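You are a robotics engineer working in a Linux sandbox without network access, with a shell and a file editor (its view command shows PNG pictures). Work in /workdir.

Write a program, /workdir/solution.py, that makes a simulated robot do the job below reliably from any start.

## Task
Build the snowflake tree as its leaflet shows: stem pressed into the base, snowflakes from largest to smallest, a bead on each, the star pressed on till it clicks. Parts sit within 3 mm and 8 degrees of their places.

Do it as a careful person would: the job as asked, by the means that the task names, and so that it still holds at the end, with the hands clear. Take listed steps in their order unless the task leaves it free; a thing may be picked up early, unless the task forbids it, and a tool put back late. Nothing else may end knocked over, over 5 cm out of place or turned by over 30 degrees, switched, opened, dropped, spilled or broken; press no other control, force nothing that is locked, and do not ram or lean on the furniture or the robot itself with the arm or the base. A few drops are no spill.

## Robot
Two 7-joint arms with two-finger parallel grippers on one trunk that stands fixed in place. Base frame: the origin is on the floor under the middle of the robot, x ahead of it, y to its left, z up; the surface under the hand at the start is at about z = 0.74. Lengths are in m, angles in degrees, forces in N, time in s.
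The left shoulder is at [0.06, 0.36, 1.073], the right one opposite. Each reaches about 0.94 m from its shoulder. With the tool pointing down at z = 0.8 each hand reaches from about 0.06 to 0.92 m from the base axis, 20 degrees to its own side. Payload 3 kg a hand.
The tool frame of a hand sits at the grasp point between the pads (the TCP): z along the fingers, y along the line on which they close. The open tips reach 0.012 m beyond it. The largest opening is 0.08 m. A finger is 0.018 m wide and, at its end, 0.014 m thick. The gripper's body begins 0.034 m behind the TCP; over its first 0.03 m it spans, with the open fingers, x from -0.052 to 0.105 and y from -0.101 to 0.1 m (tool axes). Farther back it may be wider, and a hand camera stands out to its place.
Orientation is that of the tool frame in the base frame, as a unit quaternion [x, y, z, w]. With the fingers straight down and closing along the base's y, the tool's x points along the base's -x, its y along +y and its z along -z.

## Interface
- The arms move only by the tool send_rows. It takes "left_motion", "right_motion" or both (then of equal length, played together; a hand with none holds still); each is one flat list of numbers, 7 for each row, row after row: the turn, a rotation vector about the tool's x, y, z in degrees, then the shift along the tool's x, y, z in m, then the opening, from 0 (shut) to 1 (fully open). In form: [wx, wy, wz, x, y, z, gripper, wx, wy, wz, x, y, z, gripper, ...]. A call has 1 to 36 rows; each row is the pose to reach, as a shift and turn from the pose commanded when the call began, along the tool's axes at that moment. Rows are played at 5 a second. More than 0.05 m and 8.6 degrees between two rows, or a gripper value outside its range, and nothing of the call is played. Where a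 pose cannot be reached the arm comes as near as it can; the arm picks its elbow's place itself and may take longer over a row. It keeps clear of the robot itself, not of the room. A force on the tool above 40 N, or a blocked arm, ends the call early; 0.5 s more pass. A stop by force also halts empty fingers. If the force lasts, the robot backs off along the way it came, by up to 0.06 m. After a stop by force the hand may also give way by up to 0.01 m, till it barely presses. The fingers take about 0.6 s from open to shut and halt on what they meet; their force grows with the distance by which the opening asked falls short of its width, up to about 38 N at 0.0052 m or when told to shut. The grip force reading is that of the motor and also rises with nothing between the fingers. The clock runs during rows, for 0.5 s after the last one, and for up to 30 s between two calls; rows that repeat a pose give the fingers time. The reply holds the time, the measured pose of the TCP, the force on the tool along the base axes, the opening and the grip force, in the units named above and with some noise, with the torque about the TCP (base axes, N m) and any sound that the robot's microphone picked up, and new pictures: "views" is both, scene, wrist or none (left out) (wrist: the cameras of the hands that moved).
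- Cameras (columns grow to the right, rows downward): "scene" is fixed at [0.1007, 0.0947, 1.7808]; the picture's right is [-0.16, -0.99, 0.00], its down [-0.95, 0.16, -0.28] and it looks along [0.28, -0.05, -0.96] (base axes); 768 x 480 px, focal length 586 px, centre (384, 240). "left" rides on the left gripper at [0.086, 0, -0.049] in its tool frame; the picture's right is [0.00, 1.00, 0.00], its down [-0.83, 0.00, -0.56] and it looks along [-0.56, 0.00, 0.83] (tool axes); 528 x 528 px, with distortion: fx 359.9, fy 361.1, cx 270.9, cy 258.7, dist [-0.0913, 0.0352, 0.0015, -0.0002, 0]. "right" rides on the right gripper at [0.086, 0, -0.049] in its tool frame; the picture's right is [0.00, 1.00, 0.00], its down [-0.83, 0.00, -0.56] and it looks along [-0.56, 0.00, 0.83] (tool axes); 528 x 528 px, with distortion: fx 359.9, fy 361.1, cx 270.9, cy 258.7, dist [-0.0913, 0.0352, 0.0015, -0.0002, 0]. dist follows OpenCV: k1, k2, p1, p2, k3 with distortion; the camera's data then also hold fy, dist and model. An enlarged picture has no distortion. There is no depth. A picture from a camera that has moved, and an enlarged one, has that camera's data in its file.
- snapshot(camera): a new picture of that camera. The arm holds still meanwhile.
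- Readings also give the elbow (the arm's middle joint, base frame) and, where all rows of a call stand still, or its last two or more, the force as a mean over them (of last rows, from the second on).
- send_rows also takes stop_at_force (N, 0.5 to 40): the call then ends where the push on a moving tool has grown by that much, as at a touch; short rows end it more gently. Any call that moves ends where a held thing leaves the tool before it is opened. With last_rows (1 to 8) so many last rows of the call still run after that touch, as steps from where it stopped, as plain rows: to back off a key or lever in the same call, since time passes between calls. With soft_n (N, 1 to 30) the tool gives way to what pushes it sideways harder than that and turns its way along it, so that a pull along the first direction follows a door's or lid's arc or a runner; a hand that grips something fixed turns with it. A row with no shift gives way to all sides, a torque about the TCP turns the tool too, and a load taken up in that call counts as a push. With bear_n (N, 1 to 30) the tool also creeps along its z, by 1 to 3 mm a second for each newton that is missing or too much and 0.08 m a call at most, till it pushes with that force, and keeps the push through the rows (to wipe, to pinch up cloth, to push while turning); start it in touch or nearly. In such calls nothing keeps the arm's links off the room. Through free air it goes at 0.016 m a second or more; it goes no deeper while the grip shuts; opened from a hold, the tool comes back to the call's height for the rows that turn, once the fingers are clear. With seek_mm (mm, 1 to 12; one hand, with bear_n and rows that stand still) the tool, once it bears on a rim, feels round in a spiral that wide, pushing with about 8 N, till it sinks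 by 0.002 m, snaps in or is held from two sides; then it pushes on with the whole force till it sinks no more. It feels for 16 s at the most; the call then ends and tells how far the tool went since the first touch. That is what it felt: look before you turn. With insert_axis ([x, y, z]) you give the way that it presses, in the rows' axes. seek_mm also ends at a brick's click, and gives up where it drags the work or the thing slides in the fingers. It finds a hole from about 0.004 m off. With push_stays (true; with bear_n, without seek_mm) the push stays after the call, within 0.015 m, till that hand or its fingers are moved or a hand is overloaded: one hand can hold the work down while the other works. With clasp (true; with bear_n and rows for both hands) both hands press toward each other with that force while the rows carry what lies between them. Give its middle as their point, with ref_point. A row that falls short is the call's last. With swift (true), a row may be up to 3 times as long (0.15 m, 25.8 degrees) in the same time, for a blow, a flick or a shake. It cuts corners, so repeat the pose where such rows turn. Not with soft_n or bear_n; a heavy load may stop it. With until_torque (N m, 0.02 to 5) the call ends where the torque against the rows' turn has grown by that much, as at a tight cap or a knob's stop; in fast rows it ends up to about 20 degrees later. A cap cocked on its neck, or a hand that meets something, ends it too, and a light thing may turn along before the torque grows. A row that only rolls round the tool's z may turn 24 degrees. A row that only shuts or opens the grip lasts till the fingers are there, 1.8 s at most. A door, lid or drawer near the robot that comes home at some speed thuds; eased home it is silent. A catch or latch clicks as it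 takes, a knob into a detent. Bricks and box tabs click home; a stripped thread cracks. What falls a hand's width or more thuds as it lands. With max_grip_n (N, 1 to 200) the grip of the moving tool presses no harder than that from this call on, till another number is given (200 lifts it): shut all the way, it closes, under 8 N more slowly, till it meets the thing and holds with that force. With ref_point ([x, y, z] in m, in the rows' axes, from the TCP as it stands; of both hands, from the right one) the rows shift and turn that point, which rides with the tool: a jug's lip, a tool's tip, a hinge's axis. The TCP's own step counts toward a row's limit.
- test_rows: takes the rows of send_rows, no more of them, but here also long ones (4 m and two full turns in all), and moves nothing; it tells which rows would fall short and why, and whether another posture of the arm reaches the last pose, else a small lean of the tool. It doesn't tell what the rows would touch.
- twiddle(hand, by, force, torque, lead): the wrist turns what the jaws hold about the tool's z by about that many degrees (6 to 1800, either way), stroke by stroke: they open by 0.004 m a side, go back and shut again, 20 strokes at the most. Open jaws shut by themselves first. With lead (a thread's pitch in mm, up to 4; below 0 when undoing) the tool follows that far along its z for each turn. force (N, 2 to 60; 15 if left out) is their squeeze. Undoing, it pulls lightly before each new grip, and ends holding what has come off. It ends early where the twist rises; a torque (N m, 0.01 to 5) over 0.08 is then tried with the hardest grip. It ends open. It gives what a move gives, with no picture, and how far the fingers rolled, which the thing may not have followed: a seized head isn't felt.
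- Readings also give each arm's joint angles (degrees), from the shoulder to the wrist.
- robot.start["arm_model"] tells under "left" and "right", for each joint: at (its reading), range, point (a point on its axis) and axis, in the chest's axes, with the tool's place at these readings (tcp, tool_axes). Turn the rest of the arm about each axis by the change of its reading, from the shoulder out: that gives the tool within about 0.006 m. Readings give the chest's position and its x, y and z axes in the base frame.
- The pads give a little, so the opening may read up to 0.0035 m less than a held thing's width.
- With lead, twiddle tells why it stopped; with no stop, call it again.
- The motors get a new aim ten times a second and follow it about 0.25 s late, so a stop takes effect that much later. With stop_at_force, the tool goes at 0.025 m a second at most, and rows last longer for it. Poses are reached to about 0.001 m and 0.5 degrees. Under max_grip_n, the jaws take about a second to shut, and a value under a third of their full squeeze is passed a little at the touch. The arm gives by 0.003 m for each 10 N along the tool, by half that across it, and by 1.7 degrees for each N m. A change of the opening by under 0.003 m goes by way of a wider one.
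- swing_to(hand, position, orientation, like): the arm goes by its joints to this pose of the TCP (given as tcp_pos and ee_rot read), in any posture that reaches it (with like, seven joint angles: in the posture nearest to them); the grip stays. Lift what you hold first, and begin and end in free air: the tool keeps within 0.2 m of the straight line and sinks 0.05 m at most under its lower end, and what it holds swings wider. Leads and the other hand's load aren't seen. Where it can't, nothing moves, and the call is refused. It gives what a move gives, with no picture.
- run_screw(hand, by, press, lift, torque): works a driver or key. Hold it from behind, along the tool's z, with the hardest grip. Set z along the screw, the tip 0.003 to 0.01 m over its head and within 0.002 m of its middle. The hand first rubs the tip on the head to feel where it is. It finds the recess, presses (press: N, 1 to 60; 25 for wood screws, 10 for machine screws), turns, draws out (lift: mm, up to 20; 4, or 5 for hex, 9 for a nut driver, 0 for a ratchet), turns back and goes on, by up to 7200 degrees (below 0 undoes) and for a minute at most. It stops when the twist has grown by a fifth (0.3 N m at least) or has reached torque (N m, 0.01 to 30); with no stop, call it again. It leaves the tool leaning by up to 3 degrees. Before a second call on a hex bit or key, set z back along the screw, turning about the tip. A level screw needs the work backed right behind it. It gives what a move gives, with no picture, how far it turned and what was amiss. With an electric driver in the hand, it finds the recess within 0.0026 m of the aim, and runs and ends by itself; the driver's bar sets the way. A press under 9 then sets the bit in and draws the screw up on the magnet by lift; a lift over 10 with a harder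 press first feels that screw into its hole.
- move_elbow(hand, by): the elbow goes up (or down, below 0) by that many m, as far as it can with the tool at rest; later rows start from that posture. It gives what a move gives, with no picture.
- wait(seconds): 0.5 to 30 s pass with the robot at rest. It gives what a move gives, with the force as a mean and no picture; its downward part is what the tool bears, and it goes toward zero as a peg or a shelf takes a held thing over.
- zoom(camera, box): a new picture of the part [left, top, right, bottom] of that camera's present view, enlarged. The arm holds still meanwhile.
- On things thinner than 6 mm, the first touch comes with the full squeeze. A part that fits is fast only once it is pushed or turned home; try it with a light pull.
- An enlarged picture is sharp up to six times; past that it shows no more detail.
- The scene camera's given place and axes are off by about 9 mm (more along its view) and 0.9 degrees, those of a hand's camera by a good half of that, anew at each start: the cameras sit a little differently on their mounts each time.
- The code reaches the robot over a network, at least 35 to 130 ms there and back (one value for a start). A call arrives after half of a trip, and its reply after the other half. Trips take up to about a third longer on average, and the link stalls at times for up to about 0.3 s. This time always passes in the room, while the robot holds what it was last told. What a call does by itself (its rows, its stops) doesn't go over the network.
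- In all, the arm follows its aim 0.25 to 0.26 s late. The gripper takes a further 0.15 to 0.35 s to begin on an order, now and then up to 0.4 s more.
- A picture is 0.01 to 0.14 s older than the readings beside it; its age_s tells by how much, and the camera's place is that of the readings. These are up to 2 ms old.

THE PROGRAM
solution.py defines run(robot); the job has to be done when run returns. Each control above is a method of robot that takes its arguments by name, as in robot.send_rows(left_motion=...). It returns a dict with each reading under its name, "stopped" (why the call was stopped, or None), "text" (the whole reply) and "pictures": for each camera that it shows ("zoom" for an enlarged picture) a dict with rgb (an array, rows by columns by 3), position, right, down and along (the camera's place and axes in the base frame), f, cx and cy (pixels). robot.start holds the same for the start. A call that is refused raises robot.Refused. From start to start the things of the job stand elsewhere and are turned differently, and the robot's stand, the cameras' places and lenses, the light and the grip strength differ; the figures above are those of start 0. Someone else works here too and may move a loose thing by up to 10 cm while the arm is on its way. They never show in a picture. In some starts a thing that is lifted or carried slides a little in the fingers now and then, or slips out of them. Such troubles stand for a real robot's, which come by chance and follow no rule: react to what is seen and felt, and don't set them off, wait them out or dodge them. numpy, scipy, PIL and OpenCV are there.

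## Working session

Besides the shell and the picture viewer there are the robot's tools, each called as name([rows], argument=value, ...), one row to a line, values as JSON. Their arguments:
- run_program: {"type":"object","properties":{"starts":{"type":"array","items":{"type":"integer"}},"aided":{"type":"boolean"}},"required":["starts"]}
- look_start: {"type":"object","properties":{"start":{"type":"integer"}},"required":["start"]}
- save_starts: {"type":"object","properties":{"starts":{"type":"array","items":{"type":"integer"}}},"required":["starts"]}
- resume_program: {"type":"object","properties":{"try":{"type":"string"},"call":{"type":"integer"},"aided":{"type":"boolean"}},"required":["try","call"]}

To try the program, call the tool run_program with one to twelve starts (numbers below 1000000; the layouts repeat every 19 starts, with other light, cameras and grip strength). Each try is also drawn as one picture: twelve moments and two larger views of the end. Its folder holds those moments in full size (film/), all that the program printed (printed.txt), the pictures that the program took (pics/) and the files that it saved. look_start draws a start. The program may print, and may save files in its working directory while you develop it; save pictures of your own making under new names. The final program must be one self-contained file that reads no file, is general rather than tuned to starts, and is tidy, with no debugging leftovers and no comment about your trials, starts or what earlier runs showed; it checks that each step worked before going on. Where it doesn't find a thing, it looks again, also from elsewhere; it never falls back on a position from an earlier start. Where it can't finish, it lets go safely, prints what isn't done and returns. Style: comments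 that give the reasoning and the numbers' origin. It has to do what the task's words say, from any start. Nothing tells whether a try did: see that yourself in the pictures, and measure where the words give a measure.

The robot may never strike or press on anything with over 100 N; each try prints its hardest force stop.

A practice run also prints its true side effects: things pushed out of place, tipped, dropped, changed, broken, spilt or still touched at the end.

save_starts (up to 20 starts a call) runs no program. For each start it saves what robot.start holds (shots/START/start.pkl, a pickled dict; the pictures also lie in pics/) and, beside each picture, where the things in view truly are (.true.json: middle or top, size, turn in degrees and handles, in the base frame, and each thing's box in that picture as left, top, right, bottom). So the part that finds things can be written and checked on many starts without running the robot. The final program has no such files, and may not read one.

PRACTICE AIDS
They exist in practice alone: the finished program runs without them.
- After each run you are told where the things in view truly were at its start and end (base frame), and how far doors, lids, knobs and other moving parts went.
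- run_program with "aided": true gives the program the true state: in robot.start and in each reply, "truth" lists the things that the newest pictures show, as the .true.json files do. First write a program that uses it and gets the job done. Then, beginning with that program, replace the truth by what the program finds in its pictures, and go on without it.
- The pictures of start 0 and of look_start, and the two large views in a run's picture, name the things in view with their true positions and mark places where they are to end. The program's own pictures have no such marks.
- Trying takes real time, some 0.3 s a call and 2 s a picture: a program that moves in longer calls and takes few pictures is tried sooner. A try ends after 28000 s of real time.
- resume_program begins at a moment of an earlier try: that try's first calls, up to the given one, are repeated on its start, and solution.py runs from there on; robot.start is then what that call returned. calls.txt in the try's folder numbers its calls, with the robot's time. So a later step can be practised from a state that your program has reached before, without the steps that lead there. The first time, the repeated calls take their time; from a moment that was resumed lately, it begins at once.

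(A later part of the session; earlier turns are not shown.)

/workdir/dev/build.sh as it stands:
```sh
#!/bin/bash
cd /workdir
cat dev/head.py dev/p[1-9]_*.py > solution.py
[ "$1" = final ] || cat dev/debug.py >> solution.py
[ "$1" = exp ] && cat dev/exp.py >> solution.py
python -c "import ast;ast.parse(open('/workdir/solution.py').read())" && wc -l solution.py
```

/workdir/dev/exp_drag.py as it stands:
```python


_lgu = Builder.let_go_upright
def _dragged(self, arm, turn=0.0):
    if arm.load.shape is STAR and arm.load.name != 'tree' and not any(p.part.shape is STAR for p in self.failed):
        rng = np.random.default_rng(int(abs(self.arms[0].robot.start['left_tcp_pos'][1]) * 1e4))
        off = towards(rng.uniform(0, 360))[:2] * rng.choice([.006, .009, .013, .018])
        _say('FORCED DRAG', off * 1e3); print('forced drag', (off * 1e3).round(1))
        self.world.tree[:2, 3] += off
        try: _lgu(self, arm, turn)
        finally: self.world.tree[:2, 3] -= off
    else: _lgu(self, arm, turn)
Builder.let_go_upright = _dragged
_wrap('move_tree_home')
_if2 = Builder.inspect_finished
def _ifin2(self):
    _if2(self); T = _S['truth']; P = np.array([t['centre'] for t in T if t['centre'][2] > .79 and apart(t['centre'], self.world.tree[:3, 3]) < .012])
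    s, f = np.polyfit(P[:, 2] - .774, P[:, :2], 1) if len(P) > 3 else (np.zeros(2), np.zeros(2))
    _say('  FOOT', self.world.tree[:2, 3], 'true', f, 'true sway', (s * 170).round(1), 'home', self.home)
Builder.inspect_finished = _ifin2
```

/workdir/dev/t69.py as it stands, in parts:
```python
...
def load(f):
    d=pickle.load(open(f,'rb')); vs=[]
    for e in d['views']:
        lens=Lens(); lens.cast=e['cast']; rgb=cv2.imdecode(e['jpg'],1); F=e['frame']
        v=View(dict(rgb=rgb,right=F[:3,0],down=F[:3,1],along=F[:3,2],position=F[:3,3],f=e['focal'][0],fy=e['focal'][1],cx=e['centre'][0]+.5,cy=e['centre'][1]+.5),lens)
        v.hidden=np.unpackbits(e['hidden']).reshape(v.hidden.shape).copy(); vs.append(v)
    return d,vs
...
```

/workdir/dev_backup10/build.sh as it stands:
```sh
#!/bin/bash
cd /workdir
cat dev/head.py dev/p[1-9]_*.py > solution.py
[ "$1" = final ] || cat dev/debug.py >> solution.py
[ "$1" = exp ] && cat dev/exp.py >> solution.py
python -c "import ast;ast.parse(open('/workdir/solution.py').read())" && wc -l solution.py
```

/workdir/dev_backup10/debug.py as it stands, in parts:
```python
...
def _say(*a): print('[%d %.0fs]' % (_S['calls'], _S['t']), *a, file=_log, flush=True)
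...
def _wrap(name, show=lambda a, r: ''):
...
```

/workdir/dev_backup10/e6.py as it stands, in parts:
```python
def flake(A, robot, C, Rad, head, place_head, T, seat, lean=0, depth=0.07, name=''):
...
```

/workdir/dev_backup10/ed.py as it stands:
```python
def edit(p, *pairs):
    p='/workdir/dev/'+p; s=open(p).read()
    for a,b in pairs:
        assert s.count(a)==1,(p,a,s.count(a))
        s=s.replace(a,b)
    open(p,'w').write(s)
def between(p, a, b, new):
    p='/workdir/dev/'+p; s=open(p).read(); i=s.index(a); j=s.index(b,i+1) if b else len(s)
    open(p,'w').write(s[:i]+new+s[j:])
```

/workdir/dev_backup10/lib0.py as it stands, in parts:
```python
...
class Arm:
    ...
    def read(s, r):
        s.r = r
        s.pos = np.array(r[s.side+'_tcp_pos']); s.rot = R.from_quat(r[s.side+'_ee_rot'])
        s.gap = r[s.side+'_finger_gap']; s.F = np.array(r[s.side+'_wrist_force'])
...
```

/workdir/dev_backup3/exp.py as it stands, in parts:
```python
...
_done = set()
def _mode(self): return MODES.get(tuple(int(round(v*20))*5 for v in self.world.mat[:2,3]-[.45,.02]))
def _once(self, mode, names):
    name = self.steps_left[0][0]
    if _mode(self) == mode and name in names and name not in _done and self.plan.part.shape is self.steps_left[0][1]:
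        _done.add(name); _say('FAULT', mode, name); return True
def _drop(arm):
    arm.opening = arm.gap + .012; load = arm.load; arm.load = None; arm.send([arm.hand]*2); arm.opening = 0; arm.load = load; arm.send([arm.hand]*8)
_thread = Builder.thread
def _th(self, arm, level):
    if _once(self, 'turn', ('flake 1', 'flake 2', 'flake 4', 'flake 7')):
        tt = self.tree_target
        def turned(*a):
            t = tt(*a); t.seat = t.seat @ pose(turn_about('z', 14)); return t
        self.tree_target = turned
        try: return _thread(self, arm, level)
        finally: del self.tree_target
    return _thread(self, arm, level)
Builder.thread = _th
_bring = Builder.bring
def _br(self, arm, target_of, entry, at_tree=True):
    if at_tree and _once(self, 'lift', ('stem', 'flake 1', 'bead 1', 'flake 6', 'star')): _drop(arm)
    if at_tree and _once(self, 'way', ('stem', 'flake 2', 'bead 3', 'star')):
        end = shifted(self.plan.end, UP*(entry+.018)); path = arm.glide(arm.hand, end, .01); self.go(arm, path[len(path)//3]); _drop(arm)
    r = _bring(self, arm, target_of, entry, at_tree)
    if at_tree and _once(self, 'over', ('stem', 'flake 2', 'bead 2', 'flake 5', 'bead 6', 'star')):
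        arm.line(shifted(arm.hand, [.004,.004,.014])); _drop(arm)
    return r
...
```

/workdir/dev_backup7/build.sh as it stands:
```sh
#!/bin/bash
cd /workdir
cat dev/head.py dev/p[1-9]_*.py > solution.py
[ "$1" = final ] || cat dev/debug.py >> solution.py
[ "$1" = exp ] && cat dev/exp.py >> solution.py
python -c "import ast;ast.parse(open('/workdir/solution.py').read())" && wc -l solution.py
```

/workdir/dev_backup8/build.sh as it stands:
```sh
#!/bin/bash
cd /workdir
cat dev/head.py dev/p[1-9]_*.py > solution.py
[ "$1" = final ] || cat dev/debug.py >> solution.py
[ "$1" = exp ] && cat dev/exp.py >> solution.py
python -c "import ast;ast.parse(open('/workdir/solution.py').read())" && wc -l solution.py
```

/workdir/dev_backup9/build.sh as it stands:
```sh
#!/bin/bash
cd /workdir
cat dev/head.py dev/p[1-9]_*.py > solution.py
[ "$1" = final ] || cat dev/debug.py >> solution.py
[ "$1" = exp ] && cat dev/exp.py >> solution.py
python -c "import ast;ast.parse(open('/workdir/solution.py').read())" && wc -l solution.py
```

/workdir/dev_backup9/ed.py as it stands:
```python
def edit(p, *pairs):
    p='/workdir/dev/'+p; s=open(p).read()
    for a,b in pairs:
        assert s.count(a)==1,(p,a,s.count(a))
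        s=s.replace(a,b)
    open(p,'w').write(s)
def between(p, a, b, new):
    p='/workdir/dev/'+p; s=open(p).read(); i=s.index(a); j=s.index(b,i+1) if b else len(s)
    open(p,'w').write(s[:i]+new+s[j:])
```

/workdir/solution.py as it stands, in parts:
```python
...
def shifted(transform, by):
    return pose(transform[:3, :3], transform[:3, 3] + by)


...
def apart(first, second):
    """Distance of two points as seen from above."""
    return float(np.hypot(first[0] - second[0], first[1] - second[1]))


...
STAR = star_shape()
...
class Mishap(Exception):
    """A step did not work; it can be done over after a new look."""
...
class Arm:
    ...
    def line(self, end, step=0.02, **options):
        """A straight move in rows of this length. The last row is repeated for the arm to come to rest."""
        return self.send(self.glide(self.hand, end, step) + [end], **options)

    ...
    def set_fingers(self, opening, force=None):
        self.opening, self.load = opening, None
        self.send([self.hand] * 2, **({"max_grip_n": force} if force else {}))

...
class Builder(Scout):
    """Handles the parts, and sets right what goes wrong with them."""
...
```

```bash
cd /workdir; python - <<'EOF'
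s=open('dev/exp_drag.py').read()
a=s.index('_lgu ='); b=s.index("_wrap('move_tree_home')")
new='''def _mode(self):
    t = tuple(np.round(self.world.mat[:2, 3] + [.04, 0], 2))
    return min({(.49, .07): ('drag', -2.7, 17.8), (.54, -.03): ('drag', -11.7, 13.7), (.69, -.13): ('slide', 3, -6), (.74, .02): ('slide', -15, 9),
                (.69, -.03): ('slip', 0, 0), (.59, .07): ('slip', 0, 0)}.items(), key=lambda e: apart(e[0], t))[1]
_done = []
_lgu = Builder.let_go_upright
def _dragged(self, arm, turn=0.0):
    how, *off = _mode(self); off = np.array(off) / 1e3
    if arm.load.shape is STAR and not _done and how != 'slip':
        _done.append(1); _say('FORCED', how, off * 1e3); print('forced', how, (off * 1e3).round(1))
        if how == 'slide':
            at = arm.hand
            for o in ([0, 0, .004], [*off, .004], [*off, 0]): arm.line(shifted(at, np.array(o)), .002, stop_at_force=10)
        self.world.tree[:2, 3] += off
        try: _lgu(self, arm, turn)
        finally: self.world.tree[:2, 3] -= off
    else: _lgu(self, arm, turn)
Builder.let_go_upright = _dragged
_press = Builder.press
def _slip(self, arm, height):
    if arm.load.shape is STAR and not _done and _mode(self)[0] == 'slip':
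        _done.append(1); _say('FORCED slip'); print('forced slip')
        arm.set_fingers(arm.gap + .006); raise Mishap('it slipped out of the fingers')
    _press(self, arm, height)
Builder.press = _slip
'''
open('dev/exp_drag.py','w').write(s[:a]+new+s[b:].replace("_wrap('move_tree_home')\n",""))
EOF
dev/build.sh; cat dev/exp_drag.py >> solution.py; python -c "import ast;ast.parse(open('/workdir/solution.py').read())"
```

```text
2339 solution.py
```

run_program(starts=[398,14,1,3,7,12], aided=true)

```text
start 398: the program ran to its end; ended at 934 s after 544 calls; force stops 0; side effects: none; picture: runs/044_start398/film.png
truly, at the start (base frame, m): huge green snowflake middle [0.535, 0.35, 0.766], turned -90.0 degrees; red wooden bead middle [0.427, 0.457, 0.747], turned 8.0 degrees; large white snowflake middle [0.54, -0.205, 0.766], turned -67.0 degrees; red wooden bead middle [0.264, 0.141, 0.747], turned 128.0 degrees; large green snowflake middle [0.39, 0.34, 0.766], turned -44.0 degrees; red wooden bead middle [0.302, 0.228, 0.759], turned -112.0 degrees; medium white snowflake middle [0.4, -0.2, 0.766], turned -21.0 degrees; red wooden bead middle [0.271, -0.005, 0.747], turned 58.0 degrees; medium green snowflake middle [0.55, 0.215, 0.766], turned 2.0 degrees; red wooden bead middle [0.395, -0.096, 0.759], turned -23.0 degrees; small white snowflake middle [0.555, -0.075, 0.766], turned 25.0 degrees; red wooden bead middle [0.273, 0.044, 0.747], turned 56.0 degrees; small green snowflake middle [0.44, 0.22, 0.766], turned 48.0 degrees; red wooden bead middle [0.394, 0.048, 0.759], turned -99.0 degrees; tree stem middle [0.45, -0.08, 0.845], turned -90.0 degrees; gold star topper middle [0.335, -0.125, 0.783], turned -90.0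 degrees
truly, at the end (base frame, m): huge green snowflake middle [0.489, 0.07, 0.8], turned -90.0 degrees; red wooden bead middle [0.488, 0.069, 0.923], turned 16.0 degrees; large white snowflake middle [0.489, 0.069, 0.819], turned -61.0 degrees; red wooden bead middle [0.488, 0.069, 0.885], turned 122.0 degrees; large green snowflake middle [0.489, 0.07, 0.838], turned -33.0 degrees; red wooden bead middle [0.489, 0.069, 0.904], turned -111.0 degrees; medium white snowflake middle [0.488, 0.07, 0.857], turned 0.0 degrees; red wooden bead middle [0.488, 0.07, 0.866], turned 58.0 degrees; medium green snowflake middle [0.489, 0.069, 0.875], turned -30.0 degrees; red wooden bead middle [0.488, 0.07, 0.828], turned -26.0 degrees; small white snowflake middle [0.488, 0.069, 0.894], turned 0.0 degrees; red wooden bead middle [0.489, 0.069, 0.847], turned 62.0 degrees; small green snowflake middle [0.488, 0.069, 0.913], turned 30.0 degrees; red wooden bead middle [0.489, 0.07, 0.81], turned -99.0 degrees; tree stem middle [0.489, 0.07, 0.852], turned -86.0 degrees; gold star topper middle [0.488, 0.069, 0.963], turned -92.0 degrees
forced drag [-2.7 17.8]
The tree is built.

start 14: the program ran to its end; ended at 1036 s after 615 calls; force stops 0; side effects: none; picture: runs/044_start14/film.png
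truly, at the start (base frame, m): huge green snowflake middle [0.585, 0.25, 0.766], turned -90.0 degrees; red wooden bead middle [0.467, -0.102, 0.759], turned 88.0 degrees; large white snowflake middle [0.59, -0.305, 0.766], turned -67.0 degrees; red wooden bead middle [0.353, -0.033, 0.759], turned -97.0 degrees; large green snowflake middle [0.44, 0.24, 0.766], turned -44.0 degrees; red wooden bead middle [0.453, -0.217, 0.759], turned -137.0 degrees; medium white snowflake middle [0.45, -0.3, 0.766], turned -21.0 degrees; red wooden bead middle [0.639, -0.053, 0.759], turned -19.0 degrees; medium green snowflake middle [0.6, 0.115, 0.766], turned 2.0 degrees; red wooden bead middle [0.348, 0.168, 0.759], turned 155.0 degrees; small white snowflake middle [0.605, -0.175, 0.766], turned 25.0 degrees; red wooden bead middle [0.324, 0.068, 0.747], turned 123.0 degrees; small green snowflake middle [0.49, 0.12, 0.766], turned 48.0 degrees; red wooden bead middle [0.542, 0.045, 0.759], turned 9.0 degrees; tree stem middle [0.5, -0.18, 0.845], turned -90.0 degrees; gold star topper middle [0.385, -0.225, 0.783], turned -90.0 degrees
truly, at the end (base frame, m): huge green snowflake middle [0.539, -0.031, 0.8], turned -89.0 degrees; red wooden bead middle [0.539, -0.03, 0.847], turned 85.0 degrees; large white snowflake middle [0.539, -0.03, 0.819], turned -59.0 degrees; red wooden bead middle [0.539, -0.03, 0.866], turned -97.0 degrees; large green snowflake middle [0.539, -0.029, 0.838], turned -30.0 degrees; red wooden bead middle [0.539, -0.03, 0.885], turned -138.0 degrees; medium white snowflake middle [0.539, -0.029, 0.857], turned -119.0 degrees; red wooden bead middle [0.539, -0.03, 0.828], turned -13.0 degrees; medium green snowflake middle [0.539, -0.03,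 0.875], turned 31.0 degrees; red wooden bead middle [0.539, -0.029, 0.923], turned 154.0 degrees; small white snowflake middle [0.539, -0.029, 0.894], turned 1.0 degrees; red wooden bead middle [0.539, -0.029, 0.904], turned 120.0 degrees; small green snowflake middle [0.539, -0.03, 0.913], turned 31.0 degrees; red wooden bead middle [0.539, -0.03, 0.81], turned 106.0 degrees; tree stem middle [0.539, -0.03, 0.852], turned -88.0 degrees; gold star topper middle [0.539, -0.03, 0.963], turned -90.0 degrees
flake 4: it slipped out of the fingers
forced drag [-11.7  13.7]
The tree is built.

start 1: the program ran to its end; ended at 1091 s after 649 calls; force stops 0; side effects: none; picture: runs/044_start1/film.png
truly, at the start (base frame, m): huge green snowflake middle [0.735, 0.15, 0.766], turned -90.0 degrees; red wooden bead middle [0.608, -0.054, 0.759], turned 2.0 degrees; large white snowflake middle [0.74, -0.405, 0.766], turned -67.0 degrees; red wooden bead middle [0.851, -0.133, 0.747], turned 5.0 degrees; large green snowflake middle [0.59, 0.14, 0.766], turned -44.0 degrees; red wooden bead middle [0.461, -0.153, 0.747], turned 46.0 degrees; medium white snowflake middle [0.6, -0.4, 0.766], turned -21.0 degrees; red wooden bead middle [0.581, -0.204, 0.759], turned -37.0 degrees; medium green snowflake middle [0.75, 0.015, 0.766], turned 2.0 degrees; red wooden bead middle [0.521, 0.048, 0.759], turned -21.0 degrees; small white snowflake middle [0.755, -0.275, 0.766], turned 25.0 degrees; red wooden bead middle [0.639, -0.529, 0.747], turned 108.0 degrees; small green snowflake middle [0.64, 0.02, 0.766], turned 48.0 degrees; red wooden bead middle [0.502, -0.25, 0.759], turned -80.0 degrees; tree stem middle [0.65, -0.28, 0.845], turned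 -90.0 degrees; gold star topper middle [0.535, -0.325, 0.783], turned -90.0 degrees
truly, at the end (base frame, m): huge green snowflake middle [0.692, -0.13, 0.8], turned -88.0 degrees; red wooden bead middle [0.691, -0.129, 0.809], turned 4.0 degrees; large white snowflake middle [0.691, -0.13, 0.819], turned -58.0 degrees; red wooden bead middle [0.691, -0.129, 0.847], turned 102.0 degrees; large green snowflake middle [0.691, -0.13, 0.838], turned -26.0 degrees; red wooden bead middle [0.69, -0.13, 0.885], turned 47.0 degrees; medium white snowflake middle [0.691, -0.13, 0.856], turned 2.0 degrees; red wooden bead middle [0.691, -0.129, 0.828], turned -41.0 degrees; medium green snowflake middle [0.691, -0.129, 0.875], turned 31.0 degrees; red wooden bead middle [0.69, -0.13, 0.904], turned -14.0 degrees; small white snowflake middle [0.69, -0.129, 0.894], turned 63.0 degrees; red wooden bead middle [0.69, -0.13, 0.923], turned 113.0 degrees; small green snowflake middle [0.69, -0.13, 0.913], turned 34.0 degrees; red wooden bead middle [0.69, -0.13, 0.866], turned -79.0 degrees; tree stem middle [0.691, -0.13, 0.852], turned -84.0 degrees; gold star topper middle [0.69, -0.13, 0.963], turned -90.0 degrees
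truly, parts that move: red mailer right front ear turns from 90 (shut) to 0 (open) degrees: -0 at the start, -0 to -0 on the way, -0 at the end
forced slide [ 3. -6.]
The tree is built.

start 3: the program ran to its end; ended at 1108 s after 628 calls; force stops 0; side effects: none; picture: runs/044_start3/film.png
truly, at the start (base frame, m): huge green snowflake middle [0.785, 0.3, 0.766], turned -90.0 degrees; red wooden bead middle [0.576, 0.139, 0.759], turned 175.0 degrees; large white snowflake middle [0.79, -0.255, 0.766], turned -67.0 degrees; red wooden bead middle [0.582, -0.066, 0.759], turned 32.0 degrees; large green snowflake middle [0.64, 0.29, 0.766], turned -44.0 degrees; red wooden bead middle [0.611, 0.033, 0.759], turned 34.0 degrees; medium white snowflake middle [0.65, -0.25, 0.766], turned -21.0 degrees; red wooden bead middle [0.633, -0.116, 0.759], turned 102.0 degrees; medium green snowflake middle [0.8, 0.165, 0.766], turned 2.0 degrees; red wooden bead middle [0.515, -0.024, 0.747], turned 33.0 degrees; small white snowflake middle [0.805, -0.125, 0.766], turned 25.0 degrees; red wooden bead middle [0.524, 0.139, 0.747], turned -105.0 degrees; small green snowflake middle [0.69, 0.17, 0.766], turned 48.0 degrees; red wooden bead middle [0.543, -0.105, 0.759], turned -107.0 degrees; tree stem middle [0.7, -0.13, 0.845], turned -90.0 degrees; gold star topper middle [0.585, -0.175, 0.783], turned -90.0 degrees
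truly, at the end (base frame, m): huge green snowflake middle [0.739, 0.02, 0.8], turned -147.0 degrees; red wooden bead middle [0.739, 0.019, 0.866], turned 166.0 degrees; large white snowflake middle [0.739, 0.02, 0.819], turned -55.0 degrees; red wooden bead middle [0.739, 0.019, 0.847], turned 24.0 degrees; large green snowflake middle [0.739, 0.019, 0.838], turned -91.0 degrees; red wooden bead middle [0.739, 0.019, 0.809], turned 32.0 degrees; medium white snowflake middle [0.739, 0.019, 0.856], turned -4.0 degrees; red wooden bead middle [0.739, 0.02, 0.828], turned 104.0 degrees; medium green snowflake middle [0.74, 0.019, 0.875], turned -33.0 degrees; red wooden bead middle [0.74, 0.02, 0.885], turned 24.0 degrees; small white snowflake middle [0.739, 0.019, 0.894], turned 57.0 degrees; red wooden bead middle [0.74, 0.019, 0.922], turned -108.0 degrees; small green snowflake middle [0.74, 0.019, 0.913], turned -93.0 degrees; red wooden bead middle [0.74, 0.019, 0.903], turned -108.0 degrees; tree stem middle [0.739, 0.02, 0.852], turned -128.0 degrees; gold star topper middle [0.739, 0.019, 0.963], turned -92.0 degrees
forced slide [-15.   9.]
The tree is built.

start 7: the program ran to its end; ended at 909 s after 553 calls; force stops 0; side effects: none; picture: runs/044_start7/film.png
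truly, at the start (base frame, m): huge green snowflake middle [0.735, 0.25, 0.766], turned -90.0 degrees; red wooden bead middle [0.507, -0.017, 0.759], turned 75.0 degrees; large white snowflake middle [0.74, -0.305, 0.766], turned -67.0 degrees; red wooden bead middle [0.609, 0.058, 0.759], turned 158.0 degrees; large green snowflake middle [0.59, 0.24, 0.766], turned -44.0 degrees; red wooden bead middle [0.473, -0.216, 0.75], turned -155.0 degrees; medium white snowflake middle [0.6, -0.3, 0.766], turned -21.0 degrees; red wooden bead middle [0.853, 0.143, 0.747], turned -43.0 degrees; medium green snowflake middle [0.75, 0.115, 0.766], turned 2.0 degrees; red wooden bead middle [0.458, -0.275, 0.747], turned -103.0 degrees; small white snowflake middle [0.755, -0.175, 0.766], turned 25.0 degrees; red wooden bead middle [0.563, -0.048, 0.759], turned -107.0 degrees; small green snowflake middle [0.64, 0.12, 0.766], turned 48.0 degrees; red wooden bead middle [0.63, -0.425, 0.747], turned 79.0 degrees; tree stem middle [0.65, -0.18, 0.845], turned -90.0 degrees; gold star topper middle [0.535, -0.225, 0.783], turned -90.0 degrees
truly, at the end (base frame, m): huge green snowflake middle [0.691, -0.03, 0.8], turned -90.0 degrees; red wooden bead middle [0.69, -0.031, 0.847], turned 75.0 degrees; large white snowflake middle [0.691, -0.031, 0.819], turned -60.0 degrees; red wooden bead middle [0.69, -0.03, 0.809], turned 161.0 degrees; large green snowflake middle [0.691, -0.031, 0.838], turned -30.0 degrees; red wooden bead middle [0.691, -0.031, 0.885], turned 126.0 degrees; medium white snowflake middle [0.691, -0.03, 0.856], turned 0.0 degrees; red wooden bead middle [0.691, -0.03, 0.866], turned -40.0 degrees; medium green snowflake middle [0.691, -0.03, 0.875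], turned -30.0 degrees; red wooden bead middle [0.69, -0.031, 0.903], turned -105.0 degrees; small white snowflake middle [0.69, -0.031, 0.894], turned -1.0 degrees; red wooden bead middle [0.691, -0.03, 0.828], turned -100.0 degrees; small green snowflake middle [0.691, -0.031, 0.913], turned 30.0 degrees; red wooden bead middle [0.69, -0.031, 0.922], turned 82.0 degrees; tree stem middle [0.69, -0.031, 0.852], turned -88.0 degrees; gold star topper middle [0.69, -0.031, 0.963], turned -91.0 degrees
forced slip
star: it slipped out of the fingers
The tree is built.

start 12: the program ran to its end; ended at 1117 s after 658 calls; force stops 0; side effects: none; picture: runs/044_start12/film.png
truly, at the start (base frame, m): huge green snowflake middle [0.635, 0.35, 0.766], turned -90.0 degrees; red wooden bead middle [0.752, 0.347, 0.747], turned -31.0 degrees; large white snowflake middle [0.64, -0.205, 0.766], turned -67.0 degrees; red wooden bead middle [0.63, 0.449, 0.747], turned -157.0 degrees; large green snowflake middle [0.49, 0.34, 0.766], turned -44.0 degrees; red wooden bead middle [0.713, 0.185, 0.759], turned 8.0 degrees; medium white snowflake middle [0.5, -0.2, 0.766], turned -21.0 degrees; red wooden bead middle [0.497, -0.081, 0.759], turned -101.0 degrees; medium green snowflake middle [0.65, 0.215, 0.766], turned 2.0 degrees; red wooden bead middle [0.357, -0.051, 0.747], turned -157.0 degrees; small white snowflake middle [0.655, -0.075, 0.766], turned 25.0 degrees; red wooden bead middle [0.405, 0.197, 0.759], turned -135.0 degrees; small green snowflake middle [0.54, 0.22, 0.766], turned 48.0 degrees; red wooden bead middle [0.372, 0.139, 0.747], turned 6.0 degrees; tree stem middle [0.55, -0.08, 0.845], turned -90.0 degrees; gold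 star topper middle [0.435, -0.125, 0.783], turned -90.0 degrees
truly, at the end (base frame, m): huge green snowflake middle [0.591, 0.07, 0.8], turned -90.0 degrees; red wooden bead middle [0.591, 0.071, 0.904], turned -34.0 degrees; large white snowflake middle [0.591, 0.07, 0.819], turned -60.0 degrees; red wooden bead middle [0.591, 0.07, 0.923], turned -154.0 degrees; large green snowflake middle [0.591, 0.07, 0.838], turned -31.0 degrees; red wooden bead middle [0.591, 0.07, 0.828], turned 6.0 degrees; medium white snowflake middle [0.591, 0.07, 0.857], turned -1.0 degrees; red wooden bead middle [0.591, 0.07, 0.847], turned -110.0 degrees; medium green snowflake middle [0.592, 0.07, 0.875], turned -31.0 degrees; red wooden bead middle [0.591, 0.07, 0.885], turned -163.0 degrees; small white snowflake middle [0.591, 0.07, 0.894], turned -1.0 degrees; red wooden bead middle [0.591, 0.07, 0.81], turned -142.0 degrees; small green snowflake middle [0.591, 0.07, 0.913], turned 30.0 degrees; red wooden bead middle [0.591, 0.07, 0.866], turned 8.0 degrees; tree stem middle [0.592, 0.07, 0.852], turned -85.0 degrees; gold star topper middle [0.592, 0.07, 0.963], turned -92.0 degrees
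truly, parts that move: red mailer right inner wall turns from 90 (shut) to 0 (open) degrees: 0 at the start, 0 to 0 on the way, 0 at the end
bead: the left hand did not get to where it was sent (it fell behind)
flake 2: it slipped out of the fingers
flake 4: it slipped out of the fingers
forced slip
star: it slipped out of the fingers
The tree is built.
```

```bash
cd /workdir; cp final_v2.py solution.py; for s in 398 14 1 3 7 12; do echo == $s; grep -A400 "FORCED" runs/044_start$s/log.txt | grep "FORCED\|check_seat\|FOOT\|FINISHED\|straighten\|move_tree \|find_tree_again \[\|MISHAP\|heard\|turn_flake" | cut -c1-150; done; grep -B8 -A8 -m1 "fell behind" runs/044_start12/log.txt | cut -c1-230
```

```text
== 398
[503 865s] FORCED drag [-2.7 17.8]
[508 872s]   fit135 check_seat star q 0.82 d [-1.2 -5.5  1.5] 1.9 deg tilt 1.8 ERR [ 0.  -0.6 -1. ] yaw 0.6 truetilt 1
[508 872s]   check_seat True True cpu 0.1
[522 891s]   FINISHED turns [ 0.2  0.  -2.6  0.4 -0.6  0.3 -1.3 -1.3] sway [ 1.  -4.3]
[522 891s]   FOOT [0.488  0.0687] true [0.4886 0.0697] true sway [-0.3 -4.7] home None
[522 891s] straighten []
[542 926s]   FINISHED turns [-0.3 -0.4 -3.  -0.1 -0.8  0.2 -0.6 -1.9] sway [ 0.3 -0.5]
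[542 926s]   FOOT [0.4884 0.0689] true [0.489  0.0704] true sway [-1.  -2.9] home None
== 14
[513 863s] FORCED drag [-11.7  13.7]
[519 872s]   fit140 check_seat star q 0.32 d [-3.7  1.4 -0.8] 20.0 deg tilt 6.1 ERR [ 4.4 -5.4 -3.4] yaw 19.9 truetilt 2
[519 872s]   check_seat True True cpu 0.2
[527 881s] find_tree_again []
[549 912s]   FINISHED turns [ 0.1  0.1 -0.6 -0.2  0.3  0.2  0.2 -0.1] sway [-3.   4.2]
[549 912s]   FOOT [ 0.5344 -0.0278] true [ 0.5365 -0.0293] true sway [-2.3  3.6] home None
[549 912s] straighten []
[576 962s]   FINISHED turns [ 0.6  0.4 -0.   0.3  0.5  0.4  0.7  0.1] sway [-0.8  0.5]
[576 962s]   FOOT [ 0.5346 -0.028 ] true [ 0.5371 -0.0296] true sway [-2.4  2.1] home None
[576 962s] move_tree []
[589 992s] find_tree_again []
[613 1028s]   FINISHED turns [0.8 0.6 0.2 0.4 0.7 0.9 1.3 0.4] sway [0.1 0.6]
[613 1028s]   FOOT [ 0.5385 -0.0299] true [ 0.5382 -0.03  ] true sway [-2.1  2.4] home None
== 1
[533 889s] FORCED slide [ 3. -6.]
[541 898s]   fit150 check_seat star q 0.85 d [ 1.7 -4.3  1.2] 3.1 deg tilt 1.7 ERR [-0.8 -0.6 -0.5] yaw 0.4 truetilt 2
[541 898s]   check_seat True True cpu 0.1
[549 908s]   FINISHED turns [-0.3  0.5  1.4 -0.6 -1.7 -0.3  0.  -2.8] sway [-0.1 -3.8]
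[549 908s]   FOOT [ 0.6909 -0.1296] true [ 0.6918 -0.1283] true sway [ 0. -5.] home None
[549 908s] straighten []
[569 944s]   FINISHED turns [ 0.5  1.4  2.2  0.3 -1.   0.6  1.  -2.1] sway [-0.6 -2.6]
[569 944s]   FOOT [ 0.6895 -0.1263] true [ 0.6909 -0.1263] true sway [-0.3 -3.6] home None
[569 944s] straighten []
[589 980s]   FINISHED turns [ 0.9  1.6  3.   0.6 -0.6  0.9  1.6 -1.9] sway [-1.9 -0.8]
[589 980s]   FOOT [ 0.6894 -0.126 ] true [ 0.6911 -0.1262] true sway [-1.8 -2.7] home None
[589 980s] straighten []
[611 1017s]   FINISHED turns [ 1.1  1.8  3.4  1.  -0.1  1.3  2.5 -2.2] sway [-1.1  0.1]
[611 1017s]   FOOT [ 0.6892 -0.126 ] true [ 0.6908 -0.1262] true sway [-0.7 -2. ] home None
[611 1017s] move_tree []
[624 1047s] find_tree_again []
[648 1083s]   FINISHED turns [1.6 2.2 3.6 2.2 1.3 2.6 3.4 0.6] sway [-1.5 -0. ]
[648 1083s]   FOOT [ 0.6904 -0.13  ] true [ 0.691  -0.1275] true sway [-0.7 -2.4] home None
== 3
[471 831s] FORCED slide [-15.   9.]
[479 841s]   fit139 check_seat star q 0.13 d [-4.5  2.  -0. ] 23.3 deg tilt 1.9 ERR [10.4 -8.3 -1.9] yaw 24.2 truetilt 0
[479 841s]   check_seat True True cpu 0.3
[491 860s] find_tree_again []
[512 891s]   FINISHED turns [-0.4  1.2  2.8 -0.   1.3  0.6  0.3 -4. ] sway [0.9 1.5]
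[512 891s]   FOOT [0.7255 0.0294] true [0.7254 0.0299] true sway [-1.3 -0.3] home None
[512 891s] straighten []
[531 925s]   FINISHED turns [-1.9 -0.4  1.  -2.  -0.8 -1.3 -1.2 -7.3] sway [1.1 0. ]
[531 925s]   FOOT [0.7261 0.0292] true [0.7261 0.0298] true sway [-0.5 -0.8] home None
[531 925s] straighten []
[550 959s]   FINISHED turns [ 5.9  7.1  8.7  5.7  6.5  5.4  5.9 -2.6] sway [0.1 0.1]
[550 959s]   FOOT [0.7264 0.0292] true [0.7261 0.0299] true sway [-0.5 -0.9] home None
[550 959s] move_tree []
[563 990s] find_tree_again []
[584 1024s]   FINISHED turns [ 5.7  6.8  8.7  5.   6.2  5.4  6.1 -2.6] sway [2.1 1.4]
[584 1024s]   FOOT [0.7392 0.0195] true [0.7394 0.02  ] true sway [-0.6 -0.6] home None
[584 1024s] straighten []
[604 1058s]   FINISHED turns [ 3.4  4.6  6.4  2.9  3.7  3.   4.  -3.6] sway [ 0.6 -0.8]
[604 1058s]   FOOT [0.7394 0.0195] true [0.7389 0.0198] true sway [ 0.3 -0.9] home None
[604 1058s] turn_flake []
[625 1098s]   FINISHED turns [ 3.6  4.5 -0.4 -3.8 -3.1 -4.1 -3.4 -1.7] sway [ 0.3 -0.9]
[625 1098s]   FOOT [0.7396 0.0196] true [0.7388 0.0198] true sway [ 0.9 -0.9] home None
== 7
[492 825s] FORCED slip
[493 826s] MISHAP in press_home it slipped out of the fingers
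[509 848s]   fit140 check_seat star q 0.85 d [ 1.  -1.3  2.1] 1.6 deg tilt 0.6 ERR [-0.6  0.2 -0.3] yaw -0.4 truetilt 0
[509 848s]   check_seat True False cpu 0.1
[538 886s]     send_rows right {'stop_at_force': 16} [0.6921, -0.0328, 0.9703] [-0.1, 0.5, 0.5] 0.0098 stopped in row 18 (right hand): the force on th
[544 892s]   fit148 check_seat star q 0.88 d [0.1 0.3 0.1] 1.1 deg tilt 0.7 ERR [ 0.5  1.1 -1.4] yaw 0.2 truetilt 0
[544 892s]   check_seat True True cpu 0.1
[552 901s]   FINISHED turns [-0.4  0.2 -0.   0.5  0.6 -0.3 -0.2 -0.4] sway [-0.4 -0.9]
[552 901s]   FOOT [ 0.6915 -0.0298] true [ 0.6909 -0.0301] true sway [-0.7 -0.9] home None
== 12
[575 995s] FORCED slip
[576 996s] MISHAP in press_home it slipped out of the fingers
[599 1029s]   fit146 check_seat star q 0.84 d [-0.2  0.8  3. ] 1.5 deg tilt 0.1 ERR [-1.  -0.3  0.4] yaw -0.5 truetilt 0
[599 1029s]   check_seat True False cpu 0.1
[624 1062s]     send_rows left {'stop_at_force': 4} [0.5909, 0.076, 0.9711] [-0.6, -1.2, 2.4] 0.01 None heard: snap
[629 1066s]   fit153 check_seat star q 0.69 d [0.3 1.8 0.3] 1.5 deg tilt 1.2 ERR [-0.7 -1.  -1.3] yaw -0.0 truetilt 1
[629 1066s]   check_seat True True cpu 0.3
[637 1075s]   FINISHED turns [ 1.   0.6  0.3  0.5  0.7  0.7  0.7 -1.8] sway [-0.6  3. ]
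[637 1075s]   FOOT [0.592  0.0706] true [0.5907 0.07  ] true sway [0.2 3. ] home None
[637 1075s] straighten []
[656 1108s]   FINISHED turns [-0.1 -0.3 -0.9 -0.5 -0.2 -0.7  0.6 -2.7] sway [-0.2  0.8]
[656 1108s]   FOOT [0.5923 0.0702] true [0.591  0.0696] true sway [0.4 1.4] home None
[128 217s] pick ['bead 1']
[132 233s]   travel left [0.712 0.185 0.809] head -0 tilt 24 J [   6   40    6  110  -48   10 -125] model roll 95 bend 7
[133 233s]   fit020 inspect bead q 0.68 d [-2.3  0.3 -1.1] 7.7 deg tilt 6.1 ERR [-2.3  0.3 -1.3] yaw -0.0 truetilt 0
[133 233s]   fit021 inspect bead q 0.76 d [ 0.7 -0.1  0. ] 1.6 deg tilt 1.5 ERR [-1.6  0.3 -0.1] yaw -0.0 truetilt 0
[134 233s]   choose bead left [0.711 0.187 0.769] head -75 tilt 40 cost 15.5 fall 0.029 cpu 7.4
[134 233s] pick ['bead 1']
[137 250s]     send_rows left {} [0.7099, 0.187, 0.9458] [-0.6, -0.4, 0.3] 0.0308 None left hand out of reach, approached as far as the arm can: row 9 (row 9: the arm is stretched; short by 0.002 m and 7.0 degrees)
[137 250s]   travel left [0.711 0.187 0.809] head -75 tilt 40 J [ 17  68  -5  26   3 119  -3] model roll -44 bend 116
[137 250s] MISHAP in pick the left hand did not get to where it was sent (it fell behind)
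[139 252s]     send_rows left {} [0.7075, 0.1871, 0.9642] [-0.8, 0.1, 0.6] 0.0308 None left hand out of reach, approached as far as the arm can: row 2 (row 2: the arm is stretched; short by 0.007 m and 0.0 degrees)
[139 252s] look_round ['bead 1']
[142 257s]   travel left [0.682 0.15  0.962] head -130 tilt 10 J [23 27 -8 96 14 62 59] model roll -107 bend 61
[145 261s]   travel left [0.668 0.201 0.962] head 160 tilt 10 J [16 25 -1 98  0 66 -5] model roll -40 bend 66
[148 265s]   travel left [0.711 0.213 0.965] head 90 tilt 15 J [ 12  29   5  93 -19  64 -64] model roll 21 bend 63
[152 270s]   travel left [0.674 0.164 0.963] head 30 tilt 34 J [ 15  18   6 117 -54  35 -86] model roll 46 bend 33
[153 270s]   fit022 miss_knocked flake q 0.71 d [-0.4  0.4  0.9] 0.5 deg tilt 0.5 ERR [0.  0.5 0.3] yaw -0.1 truetilt 0
[153 270s]   found bead [0.7122 0.1856 0.7589] tilt 0 ERR [-0.8  0.6 -0.1] yaw -0.0 truetilt 0
```

```bash
cd /workdir; dev/build.sh final; diff final_v2.py solution.py; awk 'length>120' solution.py; python -m pyflakes solution.py 2>/dev/null; grep -n "open(\|pickle\|truth\|imwrite\|debug" solution.py; cat dev/head.py
```

```text
2228 solution.py
1371a1372,1379
>     def obstacles(self):
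>         """The height map to move by. A part whose place is not known may sit on the stem's tip."""
>         world, heights = self.world, self.world.heights()
>         for _, shape in self.unfound if len(world.built) > 1 else ():
>             over_tip = within(world.tree[:3, 3], shape.radius + 0.01)
>             heights = np.maximum(heights, over_tip * (world.tree[2, 3] + STEM.top + shape.top - shape.bottom))
>         return heights
> 
1385c1393
<             room = widened(self.world.heights(), 0.02)
---
>             room = widened(self.obstacles(), 0.02)
1399c1407
<             heights = self.world.heights()
---
>             heights = self.obstacles()
1422c1430
<         arm.travel(shifted(hand, UP * above), self.world.heights(), above)
---
>         arm.travel(shifted(hand, UP * above), self.obstacles(), above)
1530c1538,1539
<         world.fixtures[within(world.tree[:3, 3], 0.16)] = world.tree[2, 3] + STEM.top  # it may be anywhere in there
---
>         top = world.tree[2, 3] + max([STEM.top] + [seat[2, 3] + shape.top for shape, seat in world.built])
>         world.fixtures[within(world.tree[:3, 3], 0.16)] = top  # it may be anywhere in there
1628c1637
<         """Measure how the finished tree leans and how star and flakes are turned; each hides some of the next."""
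---
>         """Measure where the finished tree stands, how it leans and how star and flakes are turned."""
1635a1645,1646
>         place, middles = world.swayed_tree @ world.built[-1][1], []
>         # From the top down: each part is sought under the one before, which hides some of it.
1637c1648
<             place = world.swayed_tree @ seat
---
>             place = shifted(world.tree @ seat, (place - world.tree)[:3, 3] * [1, 1, 0])
1644,1645c1655
<             if shape is STAR:
<                 world.sway = (place - world.tree)[:3, 3] * [1, 1, 0] * STEM.top / seat[2, 3]
---
>                 middles.append(place[:3, 3])
1646a1657,1660
>         # The base may have slid, so foot and lean are both taken from the line through these middles.
>         middles = np.array(middles)
>         slope, world.tree[:2, 3] = np.polyfit(middles[:, 2] - world.tree[2, 3], middles[:, :2], 1)
>         world.sway = np.append(slope * STEM.top, 0)
1908c1922,1924
<             return None, False
---
>             if not (shape in (STEM, STAR) and self.clicked):
>                 return None, False
>             found = np.eye(4)  # it is fast, so the tree has slid or leans, and the next look at that tells how
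1950,1953c1966,1969
<     def straighten(self):
<         """Take the tree by its star and stand it upright, with the star fast and facing as the leaflet shows."""
<         seat = self.world.built[-1][1]
<         plan = self.choose([Part("tree", STAR, self.world.swayed_tree @ seat)], self.tree_target(STAR))
---
>     def straighten(self, turn):
>         """Take the tree by its star, press that fast if it is not, turn it by so much and stand the tree upright."""
>         world, seat = self.world, self.world.built[-1][1]
>         plan = self.choose([Part("tree", STAR, world.swayed_tree @ seat)], self.tree_target(STAR))
1954a1971,1972
>             # The look from near by corrects where the whole tree was seen from afar; its lean stays as measured.
>             world.tree[:2, 3] += (plan.part.place - world.swayed_tree @ seat)[:2, 3]
1956c1974
<             self.let_go_upright(plan.arm, -askew(STAR, seat))
---
>             self.let_go_upright(plan.arm, turn)
1983,1984c2001,2002
<     def true_up(self):
<         """One round of checking the finished tree and setting it right. True if nothing was amiss.
---
>     def true_up(self, stood):
>         """One round of checking the finished tree, which stood at that spot, and setting it right. True if it was.
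1996,1997c2014,2019
<         if np.linalg.norm(world.sway) > 0.0016 or not self.clicked or turned and turned[-1][0] is STAR:
<             self.straighten()
---
>         if turned and turned[-1][0] is STAR:
>             self.straighten(-askew(*turned[-1]))
>         elif np.linalg.norm(world.sway) > 0.0016 or not self.clicked:
>             self.straighten(0.0)  # the flakes would turn along with the star
>         elif 0.0035 < apart(stood, world.tree[:3, 3]) < 0.03:  # it has slid; farther off, someone has moved it
>             self.move_tree(stood)
2095a2118,2125
>     def move_tree_home(self):
>         """Put the tree back if it was moved aside."""
>         for _ in range(3):
>             if self.home is not None and apart(self.home, self.world.tree[:3, 3]) > 0.002:
>                 with self.mending():
>                     self.move_tree(self.home)
>         self.home = None
> 
2172,2176c2202,2203
<             for _ in range(3):
<                 if self.home is not None and apart(self.home, self.world.tree[:3, 3]) > 0.002:
<                     with self.mending():
<                         self.move_tree(self.home)
<             self.home = None
---
>             self.move_tree_home()
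>         stood = self.world.tree[:3, 3].copy()
2179c2206
<                 if self.true_up():
---
>                 if self.true_up(stood):
"""Build the snowflake tree as its leaflet shows.

The hand cameras are calibrated on the mat's grid and every part is located by fitting its shape to the
pictures. Grips and paths are chosen against a height map of the table. Each part is looked at again just
before it is gripped, in the hand above the tree, and once it is seated; what fails a check is found
again and done over.

Lengths are in m, angles in degrees and forces in N unless a comment says otherwise.
"""
import collections
import contextlib
import functools
import itertools
import re

import cv2
import numpy as np
from scipy import ndimage
from scipy.spatial.transform import Rotation

# The workplace, as measured in calibrated pictures.
TABLE_GUESS = 0.74  # from the robot's description; the calibration finds the true height
MAT_SIZE = np.array([0.33, 0.72])
MAT_THICKNESS = 0.012
MAT_COLOUR = np.array([0.215, 0.165])  # ln(R/G) and ln(G/B) under white light
GRID_PITCH = 0.0254
LEAFLET_WIDTH, LEAFLET_HEIGHT = 0.42, 0.265  # an A3 sheet that leans back by 30 degrees; nothing here is taller
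CLUTTER_HEIGHT = 0.09  # other things beside the mat, of which the label printer is the tallest
PRINTER_OVERHANGS = np.array([(0.008, 0.008), (0.026, 0.032)])  # how far in from its sides, and out from its front
```

```bash
cd /workdir; python - <<'EOF'
exec(open('dev/ed.py').read())
edit('p8_job.py',
('''        """One round of checking the finished tree, which stood at that spot, and setting it right. True if it was.

        The job allows 3 mm and 8 degrees, of which a third is left for the errors of measuring. The stem's
        play in the base alone is 3 mm at the star, and a part that falls on the tree may turn a flake.
''','''        """One round of checking the finished tree and setting it right. True if nothing was amiss.

        The job allows 3 mm and 8 degrees, of which a third is left for the errors of measuring. The stem's
        play in the base alone is 3 mm at the star, and a part that falls on the tree may turn a flake.
        stood: where the tree was built. Two measures of that, from near and from afar, differ by up to 3 mm.
'''))
EOF
dev/build.sh final; awk 'length>120' solution.py; cp solution.py final_v3.py; cp -r dev dev_backup11; md5sum solution.py; python -c "print([(s,s%19) for s in (419,421,424,425,427,429,432,436,449,455,437,452)])"
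```

```text
2229 solution.py
daa4c7ed19abdbf6a1ef4518d56b1c5f  solution.py
[(419, 1), (421, 3), (424, 6), (425, 7), (427, 9), (429, 11), (432, 14), (436, 18), (449, 12), (455, 18), (437, 0), (452, 15)]
```

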